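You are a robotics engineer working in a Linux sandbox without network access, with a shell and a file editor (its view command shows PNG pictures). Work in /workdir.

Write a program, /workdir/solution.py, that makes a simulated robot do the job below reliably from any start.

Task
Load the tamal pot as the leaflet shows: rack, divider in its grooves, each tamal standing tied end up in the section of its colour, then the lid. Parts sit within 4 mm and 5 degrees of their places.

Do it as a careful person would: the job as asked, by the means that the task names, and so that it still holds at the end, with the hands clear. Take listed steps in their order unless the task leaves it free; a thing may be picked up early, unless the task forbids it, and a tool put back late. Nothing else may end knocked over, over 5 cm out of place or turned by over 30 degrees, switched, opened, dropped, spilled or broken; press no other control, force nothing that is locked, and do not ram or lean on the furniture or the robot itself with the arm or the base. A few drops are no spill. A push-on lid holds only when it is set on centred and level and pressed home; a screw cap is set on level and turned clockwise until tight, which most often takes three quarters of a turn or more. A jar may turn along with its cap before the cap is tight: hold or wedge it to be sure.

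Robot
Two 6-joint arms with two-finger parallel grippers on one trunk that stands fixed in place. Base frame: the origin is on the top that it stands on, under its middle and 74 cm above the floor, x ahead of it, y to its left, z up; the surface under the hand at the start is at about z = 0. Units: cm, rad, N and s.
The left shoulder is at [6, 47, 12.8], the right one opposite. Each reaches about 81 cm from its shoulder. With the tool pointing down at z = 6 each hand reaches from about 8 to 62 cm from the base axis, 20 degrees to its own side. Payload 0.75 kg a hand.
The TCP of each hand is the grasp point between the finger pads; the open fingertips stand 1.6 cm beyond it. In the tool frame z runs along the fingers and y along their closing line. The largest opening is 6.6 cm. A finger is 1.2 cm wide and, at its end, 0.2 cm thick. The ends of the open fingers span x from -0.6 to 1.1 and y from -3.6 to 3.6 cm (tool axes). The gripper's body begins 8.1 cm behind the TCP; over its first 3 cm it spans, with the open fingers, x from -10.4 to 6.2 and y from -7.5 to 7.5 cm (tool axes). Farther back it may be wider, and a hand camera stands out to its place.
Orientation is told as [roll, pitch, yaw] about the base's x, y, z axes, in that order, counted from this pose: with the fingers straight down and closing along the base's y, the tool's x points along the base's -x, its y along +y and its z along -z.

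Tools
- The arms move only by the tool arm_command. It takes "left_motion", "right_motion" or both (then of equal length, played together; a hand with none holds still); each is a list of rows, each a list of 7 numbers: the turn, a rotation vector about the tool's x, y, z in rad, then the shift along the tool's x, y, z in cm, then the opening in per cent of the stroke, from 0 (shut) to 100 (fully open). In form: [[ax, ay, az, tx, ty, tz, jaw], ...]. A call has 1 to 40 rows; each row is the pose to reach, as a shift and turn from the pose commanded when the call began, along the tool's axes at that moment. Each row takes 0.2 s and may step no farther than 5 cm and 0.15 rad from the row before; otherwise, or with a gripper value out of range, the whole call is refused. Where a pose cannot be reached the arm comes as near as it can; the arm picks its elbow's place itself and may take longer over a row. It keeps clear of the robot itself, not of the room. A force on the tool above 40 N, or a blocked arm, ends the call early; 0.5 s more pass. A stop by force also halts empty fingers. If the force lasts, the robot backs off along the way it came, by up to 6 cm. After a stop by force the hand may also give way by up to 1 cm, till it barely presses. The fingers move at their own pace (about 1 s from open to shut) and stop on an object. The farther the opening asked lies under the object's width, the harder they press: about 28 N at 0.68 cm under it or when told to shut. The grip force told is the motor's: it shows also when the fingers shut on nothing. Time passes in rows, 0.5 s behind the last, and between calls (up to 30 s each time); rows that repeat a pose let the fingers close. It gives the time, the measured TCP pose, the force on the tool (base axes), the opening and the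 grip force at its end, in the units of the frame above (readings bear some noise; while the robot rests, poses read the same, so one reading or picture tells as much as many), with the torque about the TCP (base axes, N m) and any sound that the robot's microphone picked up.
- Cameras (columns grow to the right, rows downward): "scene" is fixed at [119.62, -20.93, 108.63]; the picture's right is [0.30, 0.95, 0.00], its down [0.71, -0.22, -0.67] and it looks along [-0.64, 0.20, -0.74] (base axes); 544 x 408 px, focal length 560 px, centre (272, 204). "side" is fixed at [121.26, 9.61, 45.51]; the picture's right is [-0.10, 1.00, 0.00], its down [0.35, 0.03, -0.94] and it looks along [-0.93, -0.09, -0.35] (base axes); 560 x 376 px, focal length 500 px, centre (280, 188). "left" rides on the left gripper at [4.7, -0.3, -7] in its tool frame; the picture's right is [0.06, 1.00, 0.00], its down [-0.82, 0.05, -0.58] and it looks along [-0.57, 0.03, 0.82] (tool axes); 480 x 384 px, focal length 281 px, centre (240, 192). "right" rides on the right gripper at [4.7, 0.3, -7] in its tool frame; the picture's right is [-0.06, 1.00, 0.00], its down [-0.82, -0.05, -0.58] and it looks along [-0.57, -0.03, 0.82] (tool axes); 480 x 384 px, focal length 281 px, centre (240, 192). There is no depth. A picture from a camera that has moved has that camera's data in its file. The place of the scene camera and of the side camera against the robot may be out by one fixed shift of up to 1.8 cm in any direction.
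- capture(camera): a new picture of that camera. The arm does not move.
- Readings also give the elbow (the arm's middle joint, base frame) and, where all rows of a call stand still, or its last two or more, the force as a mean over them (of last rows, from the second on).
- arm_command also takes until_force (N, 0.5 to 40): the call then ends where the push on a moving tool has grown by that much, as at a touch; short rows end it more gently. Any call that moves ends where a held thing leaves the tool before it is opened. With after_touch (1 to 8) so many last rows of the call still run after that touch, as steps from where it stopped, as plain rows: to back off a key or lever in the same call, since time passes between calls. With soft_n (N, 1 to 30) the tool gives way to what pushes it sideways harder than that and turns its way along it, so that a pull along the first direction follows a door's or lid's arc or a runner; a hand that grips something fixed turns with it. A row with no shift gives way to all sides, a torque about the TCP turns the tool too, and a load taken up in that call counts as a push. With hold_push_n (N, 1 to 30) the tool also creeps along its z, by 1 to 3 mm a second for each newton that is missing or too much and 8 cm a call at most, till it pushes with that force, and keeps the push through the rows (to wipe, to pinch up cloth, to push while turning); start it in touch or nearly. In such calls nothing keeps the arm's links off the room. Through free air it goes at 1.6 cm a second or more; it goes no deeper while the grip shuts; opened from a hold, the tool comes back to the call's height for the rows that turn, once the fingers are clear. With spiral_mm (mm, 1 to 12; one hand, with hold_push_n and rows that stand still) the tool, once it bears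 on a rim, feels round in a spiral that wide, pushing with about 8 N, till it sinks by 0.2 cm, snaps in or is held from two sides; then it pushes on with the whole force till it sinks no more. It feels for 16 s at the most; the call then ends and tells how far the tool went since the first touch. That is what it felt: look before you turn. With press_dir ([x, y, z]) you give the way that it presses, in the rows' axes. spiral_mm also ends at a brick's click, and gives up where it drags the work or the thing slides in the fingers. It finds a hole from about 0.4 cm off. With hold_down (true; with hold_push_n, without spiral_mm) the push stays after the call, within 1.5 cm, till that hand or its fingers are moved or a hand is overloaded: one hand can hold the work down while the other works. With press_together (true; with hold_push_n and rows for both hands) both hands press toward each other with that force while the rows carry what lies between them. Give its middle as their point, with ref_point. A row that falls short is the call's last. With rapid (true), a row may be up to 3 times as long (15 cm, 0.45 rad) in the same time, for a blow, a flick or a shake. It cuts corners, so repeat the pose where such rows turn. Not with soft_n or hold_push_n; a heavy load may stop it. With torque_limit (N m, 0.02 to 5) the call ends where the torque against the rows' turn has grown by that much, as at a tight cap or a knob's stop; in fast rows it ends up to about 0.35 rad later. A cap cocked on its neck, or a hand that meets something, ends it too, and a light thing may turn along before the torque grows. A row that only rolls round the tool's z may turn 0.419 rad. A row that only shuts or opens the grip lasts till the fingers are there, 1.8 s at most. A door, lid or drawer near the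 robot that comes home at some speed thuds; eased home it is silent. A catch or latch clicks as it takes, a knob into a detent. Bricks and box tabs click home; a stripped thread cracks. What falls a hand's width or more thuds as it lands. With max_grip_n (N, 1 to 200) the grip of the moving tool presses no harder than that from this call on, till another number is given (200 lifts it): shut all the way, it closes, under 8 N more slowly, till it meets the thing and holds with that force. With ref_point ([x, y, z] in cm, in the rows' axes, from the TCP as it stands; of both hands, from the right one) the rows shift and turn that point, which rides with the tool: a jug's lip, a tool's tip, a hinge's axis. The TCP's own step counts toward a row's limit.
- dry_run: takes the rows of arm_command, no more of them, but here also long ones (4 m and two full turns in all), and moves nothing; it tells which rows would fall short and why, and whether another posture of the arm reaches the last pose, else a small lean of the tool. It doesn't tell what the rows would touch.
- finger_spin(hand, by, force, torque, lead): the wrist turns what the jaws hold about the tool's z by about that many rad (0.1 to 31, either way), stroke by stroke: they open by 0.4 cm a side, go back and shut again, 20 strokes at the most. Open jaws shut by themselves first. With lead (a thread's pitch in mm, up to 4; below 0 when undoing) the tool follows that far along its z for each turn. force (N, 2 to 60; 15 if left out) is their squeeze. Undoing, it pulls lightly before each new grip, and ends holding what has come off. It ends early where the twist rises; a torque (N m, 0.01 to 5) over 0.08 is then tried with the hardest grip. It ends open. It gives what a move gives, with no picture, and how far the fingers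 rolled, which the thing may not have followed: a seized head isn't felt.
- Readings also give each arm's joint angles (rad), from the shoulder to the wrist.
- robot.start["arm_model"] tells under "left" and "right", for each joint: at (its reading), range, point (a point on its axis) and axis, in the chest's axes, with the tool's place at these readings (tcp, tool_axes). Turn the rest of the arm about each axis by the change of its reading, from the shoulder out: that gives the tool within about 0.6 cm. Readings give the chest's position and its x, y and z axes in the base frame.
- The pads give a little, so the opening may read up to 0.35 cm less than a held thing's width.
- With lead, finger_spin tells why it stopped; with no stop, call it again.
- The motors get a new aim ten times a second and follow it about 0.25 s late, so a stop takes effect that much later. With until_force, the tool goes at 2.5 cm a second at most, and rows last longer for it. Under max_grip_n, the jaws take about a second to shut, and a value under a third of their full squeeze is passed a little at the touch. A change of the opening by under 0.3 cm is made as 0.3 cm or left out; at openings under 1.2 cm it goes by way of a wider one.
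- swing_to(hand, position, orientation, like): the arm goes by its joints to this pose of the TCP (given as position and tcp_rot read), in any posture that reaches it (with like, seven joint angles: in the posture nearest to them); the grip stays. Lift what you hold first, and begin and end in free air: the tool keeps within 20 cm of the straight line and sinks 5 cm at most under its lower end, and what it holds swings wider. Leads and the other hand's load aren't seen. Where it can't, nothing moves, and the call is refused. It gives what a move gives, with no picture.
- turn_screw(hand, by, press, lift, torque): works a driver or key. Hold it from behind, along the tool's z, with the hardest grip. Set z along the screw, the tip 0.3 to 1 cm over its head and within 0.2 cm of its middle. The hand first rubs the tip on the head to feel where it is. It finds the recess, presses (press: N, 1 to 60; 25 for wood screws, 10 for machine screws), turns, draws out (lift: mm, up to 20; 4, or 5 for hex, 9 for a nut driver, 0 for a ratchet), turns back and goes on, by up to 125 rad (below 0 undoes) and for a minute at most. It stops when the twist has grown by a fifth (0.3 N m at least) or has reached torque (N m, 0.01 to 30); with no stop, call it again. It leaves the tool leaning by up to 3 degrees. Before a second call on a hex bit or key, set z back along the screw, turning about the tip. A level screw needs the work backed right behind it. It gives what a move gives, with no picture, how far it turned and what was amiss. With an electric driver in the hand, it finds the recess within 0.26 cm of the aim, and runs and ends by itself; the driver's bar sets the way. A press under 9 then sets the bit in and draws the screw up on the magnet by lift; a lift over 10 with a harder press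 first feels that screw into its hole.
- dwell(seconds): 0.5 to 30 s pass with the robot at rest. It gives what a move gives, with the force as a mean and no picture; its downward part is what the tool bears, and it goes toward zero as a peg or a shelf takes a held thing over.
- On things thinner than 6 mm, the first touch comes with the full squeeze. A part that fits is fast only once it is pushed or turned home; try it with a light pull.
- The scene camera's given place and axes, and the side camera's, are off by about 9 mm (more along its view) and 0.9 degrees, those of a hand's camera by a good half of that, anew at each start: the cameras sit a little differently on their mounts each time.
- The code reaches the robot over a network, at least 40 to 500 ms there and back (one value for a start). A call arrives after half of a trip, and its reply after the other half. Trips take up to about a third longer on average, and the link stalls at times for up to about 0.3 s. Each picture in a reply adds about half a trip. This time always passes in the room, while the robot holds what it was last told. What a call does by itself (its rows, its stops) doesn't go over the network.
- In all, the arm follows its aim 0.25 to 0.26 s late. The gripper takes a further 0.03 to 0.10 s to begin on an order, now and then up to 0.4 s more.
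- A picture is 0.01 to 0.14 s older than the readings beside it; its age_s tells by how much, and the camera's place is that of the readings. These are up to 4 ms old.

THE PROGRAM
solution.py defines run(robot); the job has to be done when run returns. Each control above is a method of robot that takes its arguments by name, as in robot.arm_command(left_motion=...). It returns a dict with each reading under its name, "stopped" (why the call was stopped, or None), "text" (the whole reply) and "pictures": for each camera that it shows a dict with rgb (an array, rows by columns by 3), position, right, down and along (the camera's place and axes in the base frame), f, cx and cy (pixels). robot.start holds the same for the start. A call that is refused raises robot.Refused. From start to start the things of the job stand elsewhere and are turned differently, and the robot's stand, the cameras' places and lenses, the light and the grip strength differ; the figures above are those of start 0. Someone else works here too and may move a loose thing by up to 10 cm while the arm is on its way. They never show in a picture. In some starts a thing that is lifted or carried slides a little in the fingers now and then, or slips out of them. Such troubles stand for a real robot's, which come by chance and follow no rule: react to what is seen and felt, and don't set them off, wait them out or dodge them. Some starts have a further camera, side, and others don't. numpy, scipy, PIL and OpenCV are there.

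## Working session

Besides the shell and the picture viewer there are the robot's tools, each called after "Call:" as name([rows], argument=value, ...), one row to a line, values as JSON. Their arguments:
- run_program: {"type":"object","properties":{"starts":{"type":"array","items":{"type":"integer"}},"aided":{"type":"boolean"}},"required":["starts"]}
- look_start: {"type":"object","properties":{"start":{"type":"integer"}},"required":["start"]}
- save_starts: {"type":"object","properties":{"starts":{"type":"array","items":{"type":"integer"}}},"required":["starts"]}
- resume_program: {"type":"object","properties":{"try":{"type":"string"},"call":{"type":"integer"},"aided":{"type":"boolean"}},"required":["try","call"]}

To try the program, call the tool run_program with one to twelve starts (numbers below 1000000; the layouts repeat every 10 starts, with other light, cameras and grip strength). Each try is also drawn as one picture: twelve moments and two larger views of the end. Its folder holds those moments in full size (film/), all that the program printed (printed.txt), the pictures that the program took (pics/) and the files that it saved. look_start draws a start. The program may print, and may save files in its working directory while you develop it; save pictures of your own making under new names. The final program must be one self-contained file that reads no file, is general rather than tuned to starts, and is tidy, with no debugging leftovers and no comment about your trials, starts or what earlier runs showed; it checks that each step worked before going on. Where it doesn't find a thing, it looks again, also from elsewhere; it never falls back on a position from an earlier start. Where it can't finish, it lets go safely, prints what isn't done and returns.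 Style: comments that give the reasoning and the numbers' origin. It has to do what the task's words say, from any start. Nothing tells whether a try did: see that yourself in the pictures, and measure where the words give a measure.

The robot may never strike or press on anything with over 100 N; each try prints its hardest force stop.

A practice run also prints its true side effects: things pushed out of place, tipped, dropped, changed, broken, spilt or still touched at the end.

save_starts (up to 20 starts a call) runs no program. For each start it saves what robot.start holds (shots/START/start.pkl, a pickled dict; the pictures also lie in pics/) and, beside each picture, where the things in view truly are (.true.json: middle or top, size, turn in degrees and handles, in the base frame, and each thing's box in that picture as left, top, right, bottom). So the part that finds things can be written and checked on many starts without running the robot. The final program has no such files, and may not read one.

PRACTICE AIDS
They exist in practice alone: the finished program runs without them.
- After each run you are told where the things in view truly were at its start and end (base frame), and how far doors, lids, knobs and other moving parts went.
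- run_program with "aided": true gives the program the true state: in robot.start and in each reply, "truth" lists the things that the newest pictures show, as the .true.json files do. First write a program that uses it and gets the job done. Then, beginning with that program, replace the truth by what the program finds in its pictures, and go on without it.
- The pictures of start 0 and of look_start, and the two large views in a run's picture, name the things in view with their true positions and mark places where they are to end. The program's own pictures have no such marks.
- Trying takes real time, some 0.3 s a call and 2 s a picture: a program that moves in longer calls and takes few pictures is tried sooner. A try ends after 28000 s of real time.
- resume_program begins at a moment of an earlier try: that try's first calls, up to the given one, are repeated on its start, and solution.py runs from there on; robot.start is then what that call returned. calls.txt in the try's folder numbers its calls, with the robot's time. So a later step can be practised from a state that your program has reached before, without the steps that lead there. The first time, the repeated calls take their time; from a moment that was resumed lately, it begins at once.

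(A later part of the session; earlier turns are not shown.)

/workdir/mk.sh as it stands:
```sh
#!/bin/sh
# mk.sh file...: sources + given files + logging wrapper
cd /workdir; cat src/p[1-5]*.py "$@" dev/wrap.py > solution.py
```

```bash
cd /workdir && cat src/p3_shapes.py src/p4_sight.py
```

```text
# ---------------------------------------------------------------- the things' shapes

# How a piece of outline shows. For the steps, "inside" is the side away from its outward vector.
ANY, DARK, BRIGHT, REDDISH, GREENISH, COOL, LINE, DOT = range(8)
COLOURS = ("green", "red", "pink")          # the leaflet's order; also anticlockwise round the pot


class Outline:
    """Points of a thing's outline with their tangent, outward vector, kind and the curve they belong to."""

    def __init__(self, curves):
        self.points, self.tangents, self.outward = (
            np.vstack([np.broadcast_to(c[k], c[0].shape) for c in curves]) for k in range(3))
        self.kind = np.concatenate([np.full(len(c[0]), c[3]) for c in curves])
        self.curve = np.concatenate([np.full(len(c[0]), i) for i, c in enumerate(curves)])

    def keep(self, mask):
        for name, value in vars(self).items():
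            setattr(self, name, value[mask])
        return self


def ring(radius, z, angles):
    a = np.radians(angles)
    return np.c_[radius * np.cos(a), radius * np.sin(a), np.full(len(a), z)]


def arc(radius, z, count, out, up, kind, start=0.0, end=360.0):
    """A level arc; its outward vector has the parts out (radial) and up."""
    angles = start + (end - start) * (np.arange(count) + 0.5) / count
    return ring(radius, z, angles), ring(1, 0, angles + 90), ring(out, up, angles), kind


def stroke(a, b, count, outward, kind):
    a, b = np.array(a, float), np.array(b, float)
    return a + (b - a) * (np.arange(count)[:, None] + 0.5) / count, b - a, np.array(outward, float), kind


def dots(points):
    return np.array(points, float), np.array([1.0, 0, 0]), np.array([0, 1.0, 0]), DOT


def flanks(eye, radius, low, high, count, kind):
    """The two sides of an upright cylinder, as seen from the eye."""
    half = np.degrees(np.arccos(min(1.0, radius / norm(eye[:2]))))
    sides = [heading(bearing(eye) + sign * half) for sign in (-1, 1)]
    return [stroke(radius * s + low * UP, radius * s + high * UP, count, s, kind) for s in sides]


def facing(eye, radius):
    """The span of bearings in which the outer side of an upright cylinder faces the eye."""
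    half = np.degrees(np.arccos(min(1.0, radius / norm(eye[:2]))))
    return bearing(eye) - half, bearing(eye) + half


class Thing:
    """A thing of known shape. Its origin is the middle of its foot.

    Its dimensions were measured once from hand-camera pictures; where it stands is never assumed.
    TUBES (radius, bottom, top), DISCS (radius, height) and PLATES (bearing, length, height) lie
    just inside its surface and tell what it hides from view.
    """
    TUBES = DISCS = PLATES = ()
    SYMMETRY = 0.0          # the turn after which it looks the same; 0 for a round thing

    def __init__(self, name):
        self.name, self.frame = name, None

    @property
    def pose(self):
        return self.frame.pose

    def hides(self, eye, points):
        ray = points - eye
        hidden = np.zeros(len(points), bool)

        def cut(s):
            s = np.nan_to_num(s, nan=-1.0, posinf=-1.0, neginf=-1.0)
            return (s > 0) & ((1 - s) * norm(ray) > 0.3), eye + s[:, None] * ray

        with np.errstate(divide="ignore", invalid="ignore"):
            for radius, low, high in self.TUBES:
                a, b = np.sum(ray[:, :2] ** 2, axis=1), ray[:, :2] @ eye[:2]
                root = np.sqrt(b ** 2 - a * (eye[:2] @ eye[:2] - radius ** 2))
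                for s in ((-b - root) / a, (-b + root) / a):
                    before, at = cut(s)
                    hidden |= before & (at[:, 2] > low) & (at[:, 2] < high)
            for radius, z in self.DISCS:
                before, at = cut((z - eye[2]) / ray[:, 2])
                hidden |= before & (norm(at[:, :2]) < radius)
            for angle, length, high in self.PLATES:
                along, across = heading(angle), heading(angle + 90)
                before, at = cut(-(eye @ across) / (ray @ across))
                hidden |= before & (at @ along > 0) & (at @ along < length) & (at[:, 2] > 0) & (at[:, 2] < high)
        return hidden


class Pot(Thing):
    """x points to the middle of the green band; the grooves lie midway between the bands."""
    SYMMETRY = 360.0
    HEIGHT, BEAD, BEAD_Z, FLOOR, RIBS = 11.5, 8.93, 11.44, 0.4, 9.5
    BAND_R, BAND_LOW, BAND_HIGH, BAND_HALF = 8.49, 9.05, 11.29, 45.1
    TUBES = ((8.65, 0.0, 11.5),)

    def outline(self, eye):
        curves = [arc(self.BEAD, self.BEAD_Z, 60, 1, 0, ANY)]
        for k, colour in enumerate(COLOURS):
            kind = GREENISH if colour == "green" else REDDISH
            start, end = 120 * k - self.BAND_HALF, 120 * k + self.BAND_HALF
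            curves += [arc(self.BAND_R, self.BAND_HIGH, 18, 0, 1, kind, start, end),
                       arc(self.BAND_R, self.BAND_LOW, 18, 0, -1, kind, start, end)]
            for angle, side in ((start, -90), (end, 90)):
                at = self.BAND_R * heading(angle)
                curves.append(stroke(at + (self.BAND_LOW + 0.3) * UP, at + (self.BAND_HIGH - 0.3) * UP, 4,
                                     heading(angle + side), kind))
        outline = Outline(curves)
        # A band shows only from well inside its wall's plane.
        square_on = np.sum(unit(eye - outline.points) * -unit(outline.points * [1, 1, 0]), axis=1) > 0.15
        return outline.keep(square_on | (outline.curve == 0))


class Rack(Thing):
    SYMMETRY = 60.0
    DECK, RADIUS, POST, HEIGHT = 2.64, 7.78, 0.4, 12.5
    HOLES = (2.17, 4.19, 6.21)      # rings of 6, 12 and 18
    TUBES, DISCS = ((0.38, 2.6, 12.4),), ((7.6, 2.55),)

    def outline(self, eye):
        holes = [ring(r, self.DECK, np.arange(0, 360, 60 / (k + 1))) for k, r in enumerate(self.HOLES)]
        return Outline([dots(np.vstack(holes)), arc(self.RADIUS, self.DECK, 30, 1, 0, ANY)]
                       + flanks(eye, self.POST, 6.0, self.HEIGHT - 0.5, 6, ANY))


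class Divider(Thing):
    """x runs along a vane."""
    SYMMETRY = 120.0
    LENGTH, VANE, HUB, HEIGHT = 8.46, 7.4, 0.88, 9.2
    TUBES, PLATES = ((0.8, 0.0, 9.15),), tuple((a, 8.35, 7.3) for a in (0, 120, 240))

    def outline(self, eye):
        curves = [dots([self.HEIGHT * UP]), arc(self.HUB, self.HEIGHT, 10, 1, 0, BRIGHT)]
        curves += flanks(eye, self.HUB, self.VANE + 0.2, self.HEIGHT - 0.3, 3, ANY)
        for angle in (0, 120, 240):
            way, across = heading(angle), heading(angle + 90)
            face = 0.1 * across * np.sign(eye @ across)
            tip = self.LENGTH * way
            curves += [stroke(1.2 * way + self.VANE * UP, tip + self.VANE * UP, 12, across, LINE),
                       stroke(tip + 0.3 * UP, tip + (self.VANE - 0.3) * UP, 8, way, ANY),
                       stroke(way + face, tip + face, 8, -UP, ANY)]
        return Outline(curves)


class Lid(Thing):
    FLANGE, FLANGE_Z, FOOT, SHOULDER, SHOULDER_Z = 8.82, 1.17, 8.14, 7.61, 4.08
    KNOB, KNOB_LOW, HEIGHT = 1.48, 6.12, 7.42
    TUBES, DISCS = ((7.8, 1.2, 2.5), (7.5, 2.5, 4.0), (1.2, 6.2, 7.3)), ((7.5, 3.95), (4.0, 5.0), (1.2, 7.3))

    def outline(self, eye):
        near = facing(eye, self.KNOB)
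        return Outline([arc(self.FLANGE, self.FLANGE_Z, 48, 1, 0, ANY),
                        arc(self.FOOT, self.FLANGE_Z, 48, 1, 0, ANY),
                        arc(self.SHOULDER, self.SHOULDER_Z, 48, 1, 0, ANY),
                        arc(self.KNOB, self.KNOB_LOW, 8, 1, -1, DARK, *near),
                        arc(self.KNOB, self.HEIGHT, 10, 1, 1, DARK, near[1], near[0] + 360)]
                       + flanks(eye, self.KNOB, self.KNOB_LOW + 0.2, self.HEIGHT - 0.2, 3, DARK))


class Fingers(Thing):
    """The fingers' outline in the tool's frame: the hand camera's yardstick for its own seat."""
    # Corners of the finger at +y, with y from its gripping face: the tip's two ends, then points up
    # the edge on the camera's side and up the far edge.
    TIP_NEAR, TIP_FAR, EDGE_NEAR, EDGE_FAR = (0.96, 0.0, 1.5), (-0.02, 0.0, 1.5), (1.61, 1.55, -1.5), (-1.62, 0.44, -2.9)
    TIP_THICK = 0.17

    def __init__(self, hand):
        super().__init__("fingers")
        self.frame = hand

    def corners(self, points, side):
        return (np.array(points, float) + [0, self.frame.gap / 2, 0]) * [1, side, 1]

    def outline(self, eye):
        curves = []
        for side in (-1, 1):
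            near, far, up_near, up_far = self.corners([self.TIP_NEAR, self.TIP_FAR, self.EDGE_NEAR, self.EDGE_FAR], side)
            curves += [stroke(near + [0, side * self.TIP_THICK, 0], up_near, 14, (1, 0, 1), DARK),
                       stroke(near, far, 5, (0, -side, 0), DARK), stroke(far, up_far, 14, (0, -side, 0), DARK)]
        return Outline(curves)

    def solids(self):
        """Convex pieces that cover what the camera sees of the fingers."""
        blade = [self.TIP_NEAR, self.TIP_FAR, (0.96, 0.2, 1.5), (2.1, 2.7, -3.6), (2.1, 0.5, -3.6),
                 (-3.6, 0.9, -8.0), (-3.6, 6.0, -8.0), (0.0, 6.0, -6.0)]
        knuckle = [(x, y, z) for x, z in ((2.75, -3.3), (3.1, -4.6), (0.0, -7.5)) for y in (0.55, 4.0)]
        return [self.corners(piece, side) for piece in (blade, knuckle) for side in (-1, 1)]


# ---------------------------------------------------------------- pictures

def sample(image, at):
    """Bilinear samples at pixel places (..., n, 2)."""
    at = np.asarray(at, np.float32)
    flat = at.reshape(-1, at.shape[-2], 2)
    values = cv2.remap(image, flat[..., 0], flat[..., 1], cv2.INTER_LINEAR, borderMode=cv2.BORDER_REPLICATE)
    return values.reshape(*at.shape[:-1], -1)


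def blur(image, sigma):
    return cv2.GaussianBlur(image, (0, 0), sigma)


def step_strength(slope, kind):
    """How much a slope of (grey, blush, warmth) along the outward normal looks like that kind of step."""
    if kind == ANY:
        return norm(slope)
    channel, sign = {DARK: (0, 1), BRIGHT: (0, -1), REDDISH: (1, -1), GREENISH: (1, 1), COOL: (2, 1)}[kind]
    return sign * slope[..., channel]


class Picture:
    # Grey; blush, which is about zero on steel and on wood whatever the light's cast, above zero on
    # red and pink and below on green; and warmth, which tells wood from steel.
    CHANNELS = np.array([[0.33, 0.34, 0.33], [0.85, -1.35, 0.5], [0.7, 0.0, -0.7]], np.float32)
    FAINT = 0.008       # the least slope per pixel that is not grain, with mid grey at 0.5

    def __init__(self, data, camera, fingers=None):
        self.camera, self.fingers = camera, fingers
        self.f, self.centre = data["f"], np.array([data["cx"], data["cy"]]) - 0.5
        self.rgb = data["rgb"].astype(np.float32) / 255
        self.size = np.array(self.rgb.shape[1::-1])
        self.channels = blur(self.rgb @ self.CHANNELS.T, 0.6) * np.float32(0.75 / np.percentile(self.rgb, 90))
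        self.maps = {}

    def pixels(self, seen):
        """Pixel places of points in the camera's own frame."""
        return self.f * seen[..., :2] / np.maximum(seen[..., 2:], 0.3) + self.centre

    def project(self, points):
        return self.pixels(self.camera.pose.inverse()(points))

    def clear(self, at, margin=4):
        """Which pixel places lie in the picture and off the fingers."""
        inside = np.all((at > margin) & (at < self.size - 1 - margin), axis=-1)
        if self.fingers is None:
            return inside
        mask = np.zeros(self.size[::-1], np.uint8)
        for solid in self.fingers.solids():
            hull = cv2.convexHull(self.pixels(self.camera.local.inverse()(solid)).astype(np.int32))
            cv2.fillConvexPoly(mask, hull, 1)
        mask = cv2.dilate(mask, np.ones((2 * margin + 1,) * 2, np.uint8))
        column, row = np.moveaxis(np.clip(at, 0, self.size - 1).astype(int), -1, 0)
        return inside & (mask[row, column] == 0)

    def darkness(self, radius):
        """How much darker each pixel is than all that surrounds it at a little over that radius."""
        size = 2 * int(np.ceil(1.3 * radius + 1.5)) + 1
        if ("dark", size) not in self.maps:
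            grey = blur(self.channels[..., 0], max(0.5, 0.3 * radius))
            around = cv2.morphologyEx(grey, cv2.MORPH_CLOSE, cv2.getStructuringElement(cv2.MORPH_ELLIPSE, (size, size)))
            self.maps["dark", size] = 1 - grey / (around + 1e-3)
        return self.maps["dark", size]

    def likeness(self, kind, direction, slack):
        """From 0 to 1: an outline of that kind, with its normal in that sixteenth, passes within slack pixels."""
        if (kind, direction, slack) not in self.maps:
            if "slopes" not in self.maps:
                soft = blur(self.channels, 0.7)
                self.maps["slopes"] = [cv2.Sobel(soft, -1, *d, scale=0.125) for d in ((1, 0), (0, 1))]
            c, s = heading(direction * 22.5)[:2].astype(np.float32)
            dx, dy = self.maps["slopes"]
            if kind == DOT:
                match = np.clip(self.darkness(direction) / 0.3, 0, 1)
            elif kind == LINE:
                grey = self.channels[..., 0]
                sides = [cv2.warpAffine(grey, np.float32([[1, 0, k * c], [0, 1, k * s]]), self.size) for k in (-2.5, 2.5)]
                ends = [cv2.warpAffine(grey, np.float32([[1, 0, -k * s], [0, 1, k * c]]), self.size) for k in (-1.5, 1.5)]
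                match = np.clip((np.minimum(*ends) - np.maximum(*sides)) / 0.05, 0, 1)
            else:
                across, along = step_strength(c * dx + s * dy, kind), step_strength(c * dy - s * dx, kind)
                match = np.maximum(across, 0) ** 2 / (across ** 2 + 6 * along ** 2 + (1.5 * self.FAINT) ** 2)
            self.maps[kind, direction, slack] = cv2.dilate(match, np.ones((2 * slack + 1,) * 2, np.uint8))
        return self.maps[kind, direction, slack]

    def find_edges(self, at, normals, kinds, reach):
        """For each place, the offset along its normal to the best edge of its kind, and that edge's strength."""
        offsets = np.arange(-reach - 2.5, reach + 2.6, 0.5)
        line = at[:, None] + offsets[None, :, None] * normals[:, None]
        beside = normals[:, None, ::-1] * [1, -1]
        profile = sum(sample(self.channels, line + k * beside) for k in (-1.5, 0, 1.5)) / 3
        slope = (profile[:, 7:-3] - profile[:, 3:-7]) / 2
        strength = np.zeros(slope.shape[:2])
        for kind in set(kinds):
            if kind == LINE:
                grey = profile[kinds == kind, :, 0]
                middle, left, right = grey[:, 5:-5], grey[:, :-10], grey[:, 10:]
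                strength[kinds == kind] = (middle - (left + right) / 2) / 2 * (middle > np.maximum(left, right))
            else:
                strength[kinds == kind] = step_strength(slope[kinds == kind], kind)
        offsets = offsets[6:-6]
        before, peak, after = strength[:, :-2], strength[:, 1:-1], strength[:, 2:]
        # Of several edges, a nearer one may be fainter.
        merit = np.where((peak >= before) & (peak > after), peak, 0) * np.exp(-(offsets / reach) ** 2)
        best = np.arange(len(at)), merit.argmax(axis=1)
        between = 0.25 * (before[best] - after[best]) / np.minimum(before[best] - 2 * peak[best] + after[best], -1e-9)
        return offsets[best[1]] + between, np.where(merit[best] > 0, peak[best], 0)

    def find_dots(self, at, radius):
        """The middle of the dark spot at each place, and how dark it is."""
        darkness = self.darkness(np.median(radius))
        steps = np.linspace(-1, 1, 11)
        disc = np.array([p for p in itertools.product(steps, steps) if np.hypot(*p) <= 1])
        window = disc * (1.2 * radius + 2)[:, None, None]
        for _ in range(4):
            values = sample(darkness, at[:, None] + window)[..., 0]
            depth = values.max(axis=1)
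            weight = np.maximum(values - 0.35 * depth[:, None], 0) + 1e-9
            at = at + np.einsum("nk,nkc->nc", weight, window) / weight.sum(axis=1)[:, None]
        return at, depth


class Sight:
    """Finds things in pictures by their outlines, and feeds what it measures to the belief."""
    HOLE = 0.35         # radius of the rack's holes, and about that of the hub's bore

    def __init__(self, belief):
        self.belief, self.things = belief, []

    def visible(self, picture, thing, pose):
        """The part of the thing's outline, at that pose, which nothing known hides."""
        eye = picture.camera.pose.t
        outline = thing.outline(pose.inverse()(eye))
        hidden = thing.hides(pose.inverse()(eye), outline.points)
        for other in self.things:
            if other is not thing:
                into = other.pose.inverse()
                hidden |= other.hides(into(eye), into(pose(outline.points)))
        return outline.keep(~hidden)

    @staticmethod
    def drawn(picture, outline, pose):
        """The outline's pixel places, outward normals and depths."""
        seen = picture.camera.pose.inverse() @ pose
        points = seen(outline.points)
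        at = picture.pixels(points)
        along = unit(picture.pixels(seen(outline.points + 0.01 * unit(outline.tangents))) - at)
        normals = along[:, ::-1] * [1, -1]
        outward = picture.pixels(seen(outline.points + 0.01 * outline.outward)) - at
        return at, normals * np.where(np.sum(normals * outward, axis=1) < 0, -1, 1)[:, None], points[:, 2]

    def scores(self, picture, thing, pose, shifts, slack):
        """How well the outline matches at each shift of that pose, from 0 to 1."""
        outline = self.visible(picture, thing, pose)
        _, normals, depth = self.drawn(picture, outline, pose)
        at = picture.project(pose(outline.points)[:, None] + shifts)
        clear = np.ones(at.shape[:2], bool) if thing is picture.fingers else picture.clear(at)
        column, row = np.moveaxis(np.clip(np.rint(at), 0, picture.size - 1).astype(int), -1, 0)
        directions = np.rint(np.degrees(np.arctan2(normals[:, 1], normals[:, 0])) / 22.5).astype(int)
        total = np.zeros(len(shifts))
        for i, kind in enumerate(outline.kind):
            if kind == DOT:
                direction = int(np.clip(np.rint(self.HOLE * picture.f / max(depth[i], 1)), 1, 12))
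            else:
                direction = directions[i] % (8 if kind in (ANY, LINE) else 16)
            total += picture.likeness(kind, direction, slack)[row[i], column[i]] * clear[i]
        # A few points that match by chance must not beat a whole outline.
        return total / (clear.sum(axis=0) + 0.15 * len(outline.points) + 8)

    def search(self, picture, thing, pose, reach, swing=0.0):
        """The best match within reach (cm) and swing (degrees) of a standing pose: (score, pose)."""
        per_pixel = norm(pose.t - picture.camera.pose.t) / picture.f
        while True:
            slack = int(np.clip(np.ceil(reach / per_pixel / 30), 1, 4))
            step = 1.5 * slack * per_pixel
            count = np.ceil(reach / step)
            line = np.arange(-count, count + 1) * step
            shifts = np.array([(x, y, 0) for x in line for y in line if np.hypot(x, y) <= reach + step])
            turn_step = np.degrees(step / 6)
            yaws = np.linspace(-swing, swing, 2 * int(np.ceil(swing / max(turn_step, swing / 15, 1e-6))) + 1)
            poses = [Pose(turn_z(yaw) @ pose.R, pose.t) for yaw in yaws]
            table = np.array([self.scores(picture, thing, p, shifts, slack) for p in poses])
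            # Slack makes the top flat; its middle is the answer.
            i, j = np.unravel_index(table.argmax(), table.shape)
            near = (table >= 0.97 * table[i, j]) & (norm(shifts - shifts[j]) < 2.5 * step) \
                & (np.abs(np.arange(len(yaws)) - i) <= 2)[:, None]
            rows, columns = np.nonzero(near)
            pose = Pose(turn_z(yaws[rows].mean()) @ pose.R, pose.t + shifts[columns].mean(axis=0))
            if slack == 1 and swing <= 15 * turn_step:
                return table[i, j], pose
            reach, swing = 3 * step, min(swing, 3 * max(turn_step, swing / 15))

    def measure(self, picture, thing, pose, reach):
        """Pair outline points with what is found within reach (pixels) of them."""
        outline = self.visible(picture, thing, pose)
        at, _, depth = self.drawn(picture, outline, pose)
        if thing is picture.fingers:
            outline.keep(np.all((at > 4) & (at < picture.size - 5), axis=1))
        else:
            outline.keep(picture.clear(at) & (depth > 1))
        at, normals, depth = self.drawn(picture, outline, pose)
        edge, dot = outline.kind != DOT, outline.kind == DOT
        found, good = at.copy(), np.zeros(len(at), bool)
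        if edge.any():
            offset, strength = picture.find_edges(at[edge], normals[edge], outline.kind[edge], reach)
            found[edge] += offset[:, None] * normals[edge]
            good[edge] = strength > picture.FAINT
        if dot.any():
            found[dot], darkness = picture.find_dots(at[dot], self.HOLE * picture.f / depth[dot])
            good[dot] = darkness > 0.15
        # A dot is measured twice, along both axes of the picture.
        rows = np.r_[np.flatnonzero(good), np.flatnonzero(good & dot)]
        normals[dot] = [1, 0]
        normals = normals[rows]
        normals[good.sum():] = [0, 1]
        return dict(thing=thing, points=outline.points[rows], found=found[rows], normals=normals,
                    curve=outline.curve[rows], dot=dot[rows], expected=len(at) + dot.sum())

    def misses(self, picture, pairs):
        """The pixel misses of the pairs, and how each unknown would shrink them."""
        camera, camera_twists = picture.camera.locate()
        pose, twists = pairs["thing"].frame.locate()
        points = pose(pairs["points"])
        seen = camera.inverse()(points)
        normals = pairs["normals"]
        miss = np.sum((pairs["found"] - picture.pixels(seen)) * normals, axis=1)
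        way = np.c_[normals, -np.sum(normals * seen[:, :2], axis=1) / seen[:, 2]] * picture.f / seen[:, 2:]
        way = way @ camera.R.T
        return miss, np.c_[np.cross(points, way), way] @ (twists - camera_twists)

    def fit(self, picture, guesses):
        """Update the belief from the outlines of things near the guessed poses. Gives each one's matched share."""
        belief = self.belief
        prior, certainty = belief.x.copy(), np.linalg.inv(belief.P)
        for reach, tolerance in ((5.0, 4.0), (3.0, 1.5), (2.0, 1.0)):
            measured = [self.measure(picture, thing, pose, reach) for thing, pose in guesses.items()]
            for iteration in range(4):
                A, b = certainty.copy(), certainty @ (prior - belief.x)
                for pairs in measured:
                    miss, J = self.misses(picture, pairs)
                    # The guess may lie far from the belief, so at first no pair counts as an outlier.
                    trust = np.ones(len(miss)) if reach == 5.0 and iteration == 0 else 1 / (1 + (miss / tolerance) ** 2) ** 2
                    weight = trust / np.where(pairs["dot"], 0.4, 0.6) ** 2
                    A += J.T @ (weight[:, None] * J)
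                    b += J.T @ (weight * miss)
                    # Blur shifts a whole edge alike, by some 0.4 pixels: many points on it don't average that out.
                    for curve in set(pairs["curve"][~pairs["dot"]]):
                        w = weight * (pairs["curve"] == curve)
                        common = 1 / (w.sum() + 1 / 0.4 ** 2)
                        A -= common * np.outer(w @ J, w @ J)
                        b -= common * (w @ J) * (w @ miss)
                belief.x += np.linalg.solve(A, b)
            guesses = {thing: thing.pose for thing in guesses}
        belief.P = np.linalg.inv(A)
        self.surprise = np.sqrt((belief.x - prior) @ certainty @ (belief.x - prior))
        return {p["thing"]: np.sum(np.abs(self.misses(picture, p)[0]) < 1.2) / (p["expected"] + 4) for p in measured}
```

```bash
cd /workdir && cat src/p5_arm.py dev/xlib.py dev/x4.py dev/wrap.py dev/replay.py
```

```text
# ---------------------------------------------------------------- the arms

class Arm:
    """Leads a hand to true poses, making up for its joints' friction and droop."""
    FRICTION = np.array([4.8, 10.0, 7.0, 2.5, 3.0, 4.0]) / 1000    # rad by which a moving joint trails its aim
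    DROOP = np.array([0, 0.33, 0.3, 0.2, 0.2, 0]) / 1000           # rad per cm of lever
    STROKE, ROW = 6.6, 0.2

    def __init__(self, robot, belief, side):
        self.robot, self.side = robot, side
        self.hand = Hand(belief, robot.start, side)
        self.chain, self.fingers = self.hand.chain, Fingers(self.hand)
        self.opening, self.bias = self.hand.gap, np.zeros(6)
        self.aim = self.goal = self.reply = None

    @property
    def pose(self):
        return self.hand.pose

    def start(self):
        """Rows count from the commanded pose, which no reading tells; a short swing upward sets it."""
        self.aim = self.chain.forward(self.hand.q)[0].shifted(1.5 * UP)
        self.reply = self.robot.swing_to(
            hand=self.side, position=self.aim.t.tolist(), like=self.robot.start[self.side + "_joint angles"],
            orientation=Rotation.from_matrix(self.aim.R @ FINGERS_DOWN).as_euler("xyz").tolist())
        self.hand.read(self.reply)

    def play(self, aims, openings=None, **options):
        """Send joint aims as rows. True if they all ran."""
        poses = [self.chain.forward(q)[0] for q in aims] if aims is not None else [self.aim] * len(openings)
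        openings = [self.opening] * len(poses) if openings is None else openings
        for first in range(0, len(poses), 40):
            steps = [self.aim.inverse() @ pose for pose in poses[first:first + 40]]
            rows = [np.r_[turn_vector(step.R), step.t, min(100.0, 100 * opening / self.STROKE)].tolist()
                    for step, opening in zip(steps, openings[first:])]
            self.reply = self.robot.arm_command(**{self.side + "_motion": rows}, **options)
            self.hand.read(self.reply)
            if self.reply["stopped"]:
                self.aim = tool_reading(self.reply, self.side)
                return False
            self.aim = poses[first + len(steps) - 1]
        return True

    def route(self, start, q, goal, speed=18.0):
        """Motor angles, a row apart, along a straight line on which the hand turns about the upright; or None."""
        swing = wrap(bearing(goal.R[:, 1]) - bearing(start.R[:, 1]))
        for yaw in (swing, swing - 360 * np.sign(swing)) if abs(swing) > 20 else (swing,):
            end = Pose(turn_z(-yaw) @ goal.R, goal.t)
            # A row may turn 0.15 rad; easing in and out makes the fastest row 1.6 times the mean.
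            turning = np.hypot(np.radians(yaw), norm(turn_vector(start.R.T @ end.R)))
            count = int(np.ceil(1.6 * max(norm(goal.t - start.t) / (speed * self.ROW), turning / 0.115, 0.1)))
            angles = [q]
            for part in (1 - np.cos(np.pi * np.arange(1, count + 1) / count)) / 2:
                pose = start.toward(end, part)
                next_q = self.hand.angles_for(Pose(turn_z(yaw * part) @ pose.R, pose.t), angles[-1])
                if next_q is None or np.abs(next_q - angles[-1]).max() > 0.45:
                    break
                angles.append(next_q)
            else:
                return np.array(angles[1:])
        return None

    def drive(self, angles, learn=True, **options):
        """Run through motor angles. Each aim leads its joint by the friction, and lets off at the end."""
        before = q = self.hand.q
        lead, aims = np.zeros(6), []
        for target in angles:
            lead = np.clip(lead + 6 * (target - q), -self.FRICTION, self.FRICTION)
            rest = target + self.bias - self.DROOP * self.hand.levers(target)
            aims.append(rest + lead)
            q = target
        done = self.play(aims + [aims[-1]] * 2 + [rest], **options)
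        if done and learn:
            # A joint that was pushed shows where its friction band lies; the arm's tremor allows only half a step.
            pushed = np.abs(lead) > 0.6 * self.FRICTION
            self.bias += np.clip(q - self.hand.q, -0.02, 0.02) * np.where(pushed, 0.5, 0.2)
        return done

    def move(self, *goals, speed=18.0, **options):
        start, q, legs = self.pose, self.hand.q, []
        for goal in goals:
            legs.append(self.route(start, q, goal, speed))
            if legs[-1] is None:
                raise Failed(f"the {self.side} arm can't reach {goal.t.round(1)}")
            start, q = goal, legs[-1][-1]
        return self.drive(np.vstack(legs), **options)

    def settle(self, goal, point=(0, 0, 0), within=0.1, tries=8):
        """Correct until a point of the tool's frame is that near its place, seen from above."""
        for _ in range(tries):
            miss = goal(point) - self.pose(point)
            askew = np.degrees(norm(turn_vector(goal.R @ self.pose.R.T)))
            if norm(miss[:2]) < within and abs(miss[2]) < 2.5 * within and askew < 0.5:
                return True
            self.move(goal, speed=5.0)
        return False

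    def grip(self, opening, force=200.0):
        self.opening = opening
        self.play(None, [opening] * 3, max_grip_n=force)
        return self.hand.gap

    def look(self):
        data = self.robot.capture(camera=self.side)["pictures"][self.side]
        self.hand.follow(camera_reading(data) @ self.hand.mount.inverse(), self.hand.q)
        return Picture(data, self.hand.camera, self.fingers)

np.set_printoptions(precision=2,suppress=True,linewidth=200)
def loosen(B,frame,spread): B.P[frame.block,frame.block]+=np.diag(np.square(spread))
class X:
    GRIP=np.array([0.4,0,0.4])
    def __init__(s,robot):
        s.robot=robot; s.B=B=Belief(); s.S=Sight(B); s.R=Arm(robot,B,'right'); s.L=Arm(robot,B,'left')
        s.pot,s.rack,s.div,s.lid=Pot('tamal pot'),Rack('steaming rack'),Divider('pot divider'),Lid('domed lid')
        for t,xy,yaw in((s.pot,(27.95,-1.1),225),(s.rack,(42.8,-18),135),(s.div,(50.74,1.18),105),(s.lid,(62.8,-16.8),135)):
            t.frame=Frame(B,Pose(turn_z(yaw),(*xy,1.2)),spread_of([.3,.3,.02],.05,1)); s.S.things.append(t)
        s.R.start(); s.L.start()
    def n(s): return len(s.robot.log)
    def truth(s,name=None):
        for n,k,r in s.robot.log[::-1]:
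            if n=='capture': return [(t['centre'],t['yaw'],t['tilt']) for t in r.get('truth',[]) if t['name']==name]
    def doubt(s,pic,t):
        pose,tw=t.frame.locate(); tw=tw-pic.camera.locate()[1]; p=pose.t+6*UP
        J=tw[3:]+np.cross(tw[:3].T,p).T
        return np.sqrt(np.linalg.eigvalsh(J@s.B.P@J.T)[-1]),np.degrees(np.sqrt(tw[2]@s.B.P@tw[2]))
    def fingers(s,arm,pic):
        g=np.arange(-1,1.01,.1); sh=np.array(list(itertools.product(g,g,g))); pose=arm.pose
        sc=s.S.scores(pic,arm.fingers,pose,sh,1); b=sh[sc>0.97*sc.max()].mean(0)
        r=s.S.fit(pic,{arm.fingers:pose.shifted(b)}); print('fingers',arm.side,'%.2f %.2f'%(sc.max(),r[arm.fingers]),s.B.x[arm.hand.camera.block][:3])
    def see(s,arm,things,tag='',fingers=False):
        pic=arm.look(); out=''
        if fingers: s.fingers(arm,pic)
        for t in things:
            d,a=s.doubt(pic,t); sc,pose=s.S.search(pic,t,t.pose,0.2+3*d,min(8,3*a) if t.SYMMETRY else 0)
            x,P=s.B.x.copy(),s.B.P.copy(); sh=s.S.fit(pic,{t:pose})[t]
            ok=sh>0.45 and sc>0.3 and s.S.surprise<8
            if not ok: s.B.x,s.B.P=x,P
            out+=' | %s d%.2f sc%.2f sh%.2f su%.1f%s'%(t.name.split()[-1],d,sc,sh,s.S.surprise,'' if ok else ' REJ')
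        print(s.n(),'see',tag,arm.side[0],out); return pic
    def view(s,arm,target,yaw,lean,dist):
        R=tool_axes(yaw,lean); m=arm.hand.mount; ray=R@m.R@unit(np.array([0,-.15,1]))
        return Pose(R,np.array(target)-dist*ray-R@m.t)
    def grasp(s,point,yaw,lean):
        R=tool_axes(yaw,lean); return Pose(R,point-R@s.GRIP)
    def take(s,arm,t,spread): t.frame.seat(arm.pose.inverse()@t.pose,spread,arm.hand)
    def leave(s,t,pose,spread): t.frame.seat(pose,spread)
    def rel(s,t,tag=''):
        r=s.pot.pose.inverse()@t.pose; a=t.frame.parent; rep=s.R.reply if a is s.R.hand else s.L.reply
        print(s.n(),' ',tag,t.name.split()[-1],'in pot',r.t,'tilt',np.degrees(r.R[:2,2]),'yaw %.2f'%r.yaw,'truth',s.truth(t.name),[c[0] for c in s.truth('tamal pot')],rep[a.side+'_force'] if a else '')
    def put(s,arm,t,inpot,**kw): return s.pot.pose@inpot@t.frame.local.inverse()

def do_rack(x):
    R,L,pot,rack,div,lid=x.R,x.L,x.pot,x.rack,x.div,x.lid
    P=pot.pose.t
    R.move(Pose(tool_axes(30,10),[36,-18,27]),x.view(R,rack.pose.t+3*UP,40,0,27)); x.see(R,[rack],fingers=True)
    R.move(x.view(R,P+9*UP,70,0,24)); x.see(R,[pot])
    R.move(x.view(R,rack.pose.t+3*UP,50,15,29)); x.see(R,[rack])
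    L.move(x.view(L,P+9*UP,-65,0,24)); x.see(L,[pot],fingers=True)
    L.move(x.view(L,P+11*UP,-65,30,33)); x.see(L,[pot])
    G=lambda dz:x.grasp(rack.pose([0,0,11.0+dz]),50,15)
    R.move(G(4)); x.see(R,[rack]); R.settle(G(0),within=.15)
    print('gap',R.grip(0),R.reply['right_gripper_force'],R.reply['right_force']); x.take(R,rack,spread_of(.15,2,2))
    R.move(R.pose.shifted(3*UP),speed=6); x.see(R,[rack])
    yaw=wrap(rack.pose.yaw-pot.pose.yaw)
    T=lambda z:x.put(R,rack,Pose(turn_z(yaw),[0,0,z]))
    R.move(R.pose.shifted(10.5*UP),T(12.5),speed=12); x.see(R,[rack]); x.see(L,[pot,rack]); x.rel(rack)
    R.settle(T(10.5),rack.frame.local.t)
    R.move(T(1.2),speed=4)
    R.settle(T(.5),rack.frame.local.t,.06); x.rel(rack,'down')
    x.leave(rack,rack.pose,spread_of(.2,1,2)); R.grip(3); R.move(R.pose.shifted(5*UP),speed=8); R.grip(6.6); loosen(x.B,pot.frame,spread_of([.05,.05,0],0,.3))
    R.move(Pose(tool_axes(60,10),[32,-10,24]),x.view(R,P+12*UP,100,28,30)); x.see(R,[pot,rack]); x.rel(rack)

def wiggle(arm,T,z0,z1,r,yaw,n,off=(0,0)):
    q=arm.hand.q; qs=[]
    for k in range(1,n+1):
        u=min(1,k/3,(n-k)/3); p=np.r_[np.array(off)+u*r*heading(k*55)[:2],z0+(z1-z0)*k/n]
        q=arm.hand.angles_for(T(p,u*yaw*np.sin(k*0.6)),q); qs.append(q)
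    arm.drive(qs,learn=False)

def run(robot):
    x=X(robot); R,L,pot,rack,div,lid=x.R,x.L,x.pot,x.rack,x.div,x.lid; rng=np.random.default_rng(1)
    do_rack(x)
    L.move(Pose(tool_axes(-40,15),[36,18,24]),x.view(L,div.pose.t+5*UP,-45,10,22)); x.see(L,[div])
    G=lambda dz:x.grasp(div.pose([2.3,0,6.7+dz]),div.pose.yaw-180,25)
    L.move(G(5)); x.see(L,[div]); L.settle(G(0)); x.see(L,[div]); L.settle(G(0))
    print('gap',L.grip(0),L.reply['left_gripper_force'],L.reply['left_force']); x.take(L,div,spread_of(.15,2,2))
    L.move(L.pose.shifted(3*UP),speed=6); x.see(L,[div]); print(div.pose.t,div.pose.tilt,x.truth(div.name),L.bias*1000,L.hand.gap)
    T=lambda p,a=0:x.put(L,div,Pose(turn_z(180+a),p)); foot=lambda:div.frame.local.t
    L.move(L.pose.shifted([-6,9,11.5]),T([0,0,14.5]),speed=12); x.see(L,[div]); x.see(R,[pot,div,rack]); x.rel(div)
    def look(tag):
        loosen(x.B,div.frame,spread_of(.05,1,.3)); loosen(x.B,pot.frame,spread_of([.03,.03,0],0,.2)); x.see(R,[pot,div]); x.see(L,[div]); x.rel(div,tag); print('     grip',div.frame.local.t,np.degrees(turn_vector(div.frame.local.R@g0.R.T)))
    g0=div.frame.local
    for i,off in enumerate([(0,0),(.1,0),(0,.1),(-.15,0),(0,-.2)]):
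        L.settle(T([*off,13.4]),foot(),.1)
        wiggle(L,T,13.3,12.4,.1,0,14,off); x.rel(div,'post')
        L.settle(T([*off,11.9]),foot(),.1)
        wiggle(L,T,11.8,11.1,.1,0,20,off); look('rim')
        L.settle(T([*off,10]),foot(),.1)
        wiggle(L,T,9.9,9.15,.1,.4,24,off); look('ribs')
        if i<4: L.move(T([0,0,13.5]),speed=4)
    if (pot.pose.inverse()@div.pose).t[2]<9.35:
        L.move(T([0,0,3.1]),speed=3); look('down')
        x.leave(div,div.pose,spread_of(.2,1,2)); L.grip(1.6); L.move(L.pose.shifted(7*UP),speed=8); x.see(R,[pot,div]); x.rel(div)


# ---- development wrapper: logs every call so that it can be replayed offline
import pickle as _pk, time as _tm, traceback as _tb
class _Logged:
    def __init__(s,robot): s._r=robot; s.start=robot.start; s.Refused=robot.Refused; s.log=[]
    def __getattr__(s,name):
        f=getattr(s._r,name)
        def call(**kw):
            try: r=f(**kw)
            except s.Refused as e:
                s.log.append((name,kw,'REFUSED '+str(e))); print('REFUSED',len(s.log),name,str(e)[:300]); raise
            s.log.append((name,kw,r))
            if r.get('stopped'): print('  STOP',len(s.log),r['stopped'])
            return r
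        return call
_run=run
def run(robot):
    global ROBOT
    ROBOT=L=_Logged(robot); t=_tm.process_time()
    try: _run(L)
    except Exception: _tb.print_exc(file=__import__('sys').stdout)
    finally:
        print('calls',len(L.log),'cpu %.0f'%(_tm.process_time()-t))
        _pk.dump(dict(start=dict(robot.start),log=[(n,k,r if isinstance(r,str) else dict(r)) for n,k,r in L.log]),open('log.pkl','wb'))
"""replay.py RUN [solution file] [call numbers to draw...]: runs a program against a logged try"""
import sys,pickle,glob,os,numpy as np,cv2
sys.path.insert(0,'/workdir'); from mont import mont
run=glob.glob(f'/workdir/runs/{sys.argv[1]}*')[0]; args=sys.argv[2:]
src=args.pop(0) if args and args[0].endswith('.py') else run+'/solution.py'
scale=float(os.environ.get('SC',1.3)); cols=int(os.environ.get('COLS',3))
want=[int(a) for a in args]
D=pickle.load(open(run+'/log.pkl','rb'))
class End(BaseException): pass
class Refused(Exception): pass
G={}; code=open(src).read().split('# ---- development wrapper')[0]; exec(compile(code,src,'exec'),G)
COL=[(0,255,255),(0,0,255),(255,255,0),(0,255,0),(255,0,255),(255,128,0),(255,255,255),(0,128,255),(0,0,255),(0,0,255)]
last={}; ims=[]; labs=[]
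oi=G['Picture'].__init__
def pi(s,*a,**k): oi(s,*a,**k); last['pic']=s; last['n']=len(M.log)
G['Picture'].__init__=pi
si=G['Sight'].__init__
def s2(s,*a,**k): si(s,*a,**k); last['S']=s
G['Sight'].__init__=s2
def draw():
    if last.get('pic') is None or last['n'] not in want: return
    pic,S=last['pic'],last['S']; last['pic']=None
    im=cv2.resize((pic.rgb[...,::-1]**0.85*255).astype(np.uint8),None,fx=scale,fy=scale,interpolation=cv2.INTER_CUBIC)
    if not os.environ.get('RAW'):
      for t in S.things+([pic.fingers] if pic.fingers else []):
        pose=t.pose; o=S.visible(pic,t,pose)
        if not len(o.points): continue
        at,n,d=S.drawn(pic,o,pose); cl=pic.clear(at)|(t is pic.fingers)
        for a,b,k,c,z in zip(at,n,o.kind,cl,d):
            if z<1 or not np.all(np.abs(a)<2000) or not c: continue
            p=(a+.5)*scale-.5; dot=k>=G['LINE']
            cv2.line(im,tuple(np.int32(p*16)),tuple(np.int32((p+(0 if dot else 3)*b)*16)),COL[k],2 if dot else 1,cv2.LINE_AA,4)
    ims.append(im); labs.append(str(last['n']))
class Mock:
    Refused=Refused
    def __init__(s): s.start=D['start']; s.log=[]
    def __getattr__(s,name):
        def call(**kw):
            draw()
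            if len(s.log)>=len(D['log']) or (want and len(s.log)>=max(want)): raise End
            if os.environ.get('LOOSE'):
                while len(s.log)<len(D['log']) and D['log'][len(s.log)][0]!=name: s.log.append(D['log'][len(s.log)])
            n,k,r=D['log'][len(s.log)]
            if n!=name or k.get('camera')!=kw.get('camera'): print('DIVERGED at',len(s.log)+1,n,name); raise End
            s.log.append((n,k,r))
            if isinstance(r,str): raise Refused(r)
            return r
        return call
M=G['ROBOT']=Mock()
try: G['run'](M)
except End: pass
except Exception:
    import traceback; traceback.print_exc()
draw()
if ims: mont(ims,'/workdir/tmp/m.png',min(cols,len(ims)),1,labs)
```

```bash
cd /workdir && sed -i 's/11.44, 0.4, 9.5$/11.44, 0.4, 9.95/' src/p3_shapes.py && sed -i 's/T(\[\*off,10\])/T([*off,10.5])/; s/wiggle(L,T,9.9,9.15/wiggle(L,T,10.4,9.55/; s/t\[2\]<9.35/t[2]<9.75/' dev/x4.py && ./mk.sh dev/xlib.py dev/x4.py && grep -n "RIBS\|10.5\]\|9.55" solution.py
```

```text
357:    HEIGHT, BEAD, BEAD_Z, FLOOR, RIBS = 11.5, 8.93, 11.44, 0.4, 9.95
910:        L.settle(T([*off,10.5]),foot(),.1)
911:        wiggle(L,T,10.4,9.55,.1,.4,24,off); look('ribs')
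```

Call:
run_program(starts=[5], aided=true)

```text
start 5: the program ran to its end; ended at 321 s after 170 calls; force stops 0; side effects: ts divider is still touched; picture: runs/012_start5/film.png
truly, at the start (base frame, cm): steaming rack middle [42.8, -18.0, 7.5], turned 135.0 degrees; pot divider middle [50.2, 3.2, 5.8], turned -165.0 degrees; green tamal middle [13.4, 19.1, 6.4], turned 135.0 degrees; green tamal middle [22.6, 19.8, 6.4], turned 135.0 degrees; green tamal middle [4.2, 18.4, 6.4], turned 135.0 degrees; red tamal middle [14.1, 28.3, 6.4], turned 135.0 degrees; red tamal middle [12.7, 9.9, 6.4], turned 135.0 degrees; red tamal middle [17.7, 14.8, 6.4], turned 135.0 degrees; pink tamal middle [18.4, 24.0, 6.4], turned 135.0 degrees; pink tamal middle [9.2, 23.3, 6.4], turned 135.0 degrees; pink tamal middle [8.5, 14.1, 6.4], turned 135.0 degrees; domed lid middle [62.8, -16.8, 5.0], turned 135.0 degrees; tamal pot middle [27.9, -1.1, 7.0], turned 135.0 degrees; tamal work board middle [36.4, -0.4, 1.5], turned 135.0 degrees; leaflet middle [21.4, -27.7, 13.3], turned 140.0 degrees
truly, at the end (base frame, cm): steaming rack middle [27.5, -1.5, 8.0], turned 134.0 degrees; pot divider middle [29.3, 0.4, 16.3], turned 134.0 degrees; green tamal middle [13.4, 19.1, 6.4], turned 135.0 degrees; green tamal middle [22.6, 19.8, 6.4], turned 135.0 degrees; green tamal middle [4.2, 18.4, 6.4], turned 135.0 degrees; red tamal middle [14.1, 28.3, 6.4], turned 135.0 degrees; red tamal middle [12.7, 9.9, 6.4], turned 135.0 degrees; red tamal middle [17.7, 14.8, 6.4], turned 135.0 degrees; pink tamal middle [18.4, 24.0, 6.4], turned 135.0 degrees; pink tamal middle [9.2, 23.3, 6.4], turned 135.0 degrees; pink tamal middle [8.5, 14.1,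 6.4], turned 135.0 degrees; domed lid middle [62.8, -16.9, 5.0], turned 135.0 degrees; tamal pot middle [27.8, -1.2, 7.0], turned 135.0 degrees; tamal work board middle [36.4, -0.4, 1.5], turned 135.0 degrees; leaflet middle [21.4, -27.7, 13.3], turned 140.0 degrees
[-0.41  0.4  -0.23]
93   post divider in pot [-0.01  0.37 12.82] tilt [-0.4  -0.66] yaw -179.83 truth [([29.2, 0.2, 15.5], 135.0, 1)] [[27.9, -1.2, 7.0]] [2.6, -3.0, 2.8]
103 see  r  | pot d0.04 sc0.70 sh0.92 su0.4 | divider d0.17 sc0.42 sh0.53 su4.1
104 see  l  | divider d0.07 sc0.27 sh0.24 su4.3 REJ
104   rim divider in pot [ 0.33  0.33 11.56] tilt [-2.52  0.12] yaw 179.21 truth [([29.2, 0.1, 17.1], 134.0, 6)] [[27.9, -1.2, 7.0]] [0.6, -1.9, -1.9]
     grip [ 1.13 -0.    7.45] [ 0.42 -1.63 -0.09]
114 see  r  | pot d0.04 sc0.68 sh0.83 su0.8 | divider d0.17 sc0.37 sh0.41 su3.4 REJ
115 see  l  | divider d0.13 sc0.29 sh0.40 su6.7 REJ
115   ribs divider in pot [-0.26  0.48 10.55] tilt [-0.17 -1.01] yaw -179.78 truth [([29.4, 0.2, 16.3], 134.0, 9)] [[27.9, -1.2, 7.0]] [3.1, 3.5, 12.3]
     grip [ 1.13 -0.    7.45] [ 0.42 -1.63 -0.09]
125   post divider in pot [-0.23  0.06 12.18] tilt [0.22 0.17] yaw -180.00 truth [([29.4, 0.2, 16.3], 134.0, 9)] [[27.9, -1.2, 7.0]] [1.4, 0.1, 0.0]
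134 see  r  | pot d0.04 sc0.69 sh0.86 su0.4 | divider d0.22 sc0.43 sh0.47 su3.1
135 see  l  | divider d0.10 sc0.27 sh0.46 su6.4 REJ
135   rim divider in pot [-0.12 -0.02 11.69] tilt [-1.58  1.22] yaw 179.40 truth [([29.2, 0.3, 17.1], 134.0, 8)] [[27.9, -1.2, 7.0]] [1.0, -1.1, -1.1]
     grip [ 1.11 -0.05  7.36] [ 2.03 -3.18 -0.26]
145 see  r  | pot d0.04 sc0.68 sh0.86 su0.5 | divider d0.20 sc0.40 sh0.40 su2.1 REJ
146 see  l  | divider d0.15 sc0.23 sh0.17 su5.2 REJ
146   ribs divider in pot [-0.38  0.48 10.73] tilt [-0.41 -1.44] yaw -179.59 truth [([29.3, 0.2, 16.3], 135.0, 9)] [[27.9, -1.2, 7.0]] [3.1, 2.8, 10.1]
     grip [ 1.11 -0.05  7.36] [ 2.02 -3.19 -0.26]
154   post divider in pot [-0.03 -0.23 12.39] tilt [-0.01  0.09] yaw 179.86 truth [([29.3, 0.2, 16.3], 135.0, 9)] [[27.9, -1.2, 7.0]] [-2.2, 3.4, -2.7]
158 see  r  | pot d0.04 sc0.67 sh0.83 su0.4 | divider d0.24 sc0.52 sh0.74 su4.2
159 see  l  | divider d0.10 sc0.26 sh0.35 su5.4 REJ
159   rim divider in pot [ 0.59  0.29 11.47] tilt [-3.74 -1.83] yaw -179.04 truth [([29.0, 0.1, 17.1], 135.0, 6)] [[27.9, -1.2, 7.0]] [1.6, -1.9, 0.9]
     grip [ 1.   -0.01  7.46] [ 0.62 -5.91 -0.71]
169 see  r  | pot d0.04 sc0.68 sh0.89 su0.4 | divider d0.17 sc0.36 sh0.39 su3.6 REJ
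170 see  l  | divider d0.15 sc0.24 sh0.51 su4.2 REJ
170   ribs divider in pot [-0.27  0.29 10.49] tilt [-0.23 -1.23] yaw -179.58 truth [([29.3, 0.4, 16.3], 134.0, 9)] [[27.8, -1.2, 7.0]] [2.5, 2.4, 5.5]
     grip [ 1.   -0.01  7.46] [ 0.62 -5.91 -0.71]
calls 170 cpu 9
```

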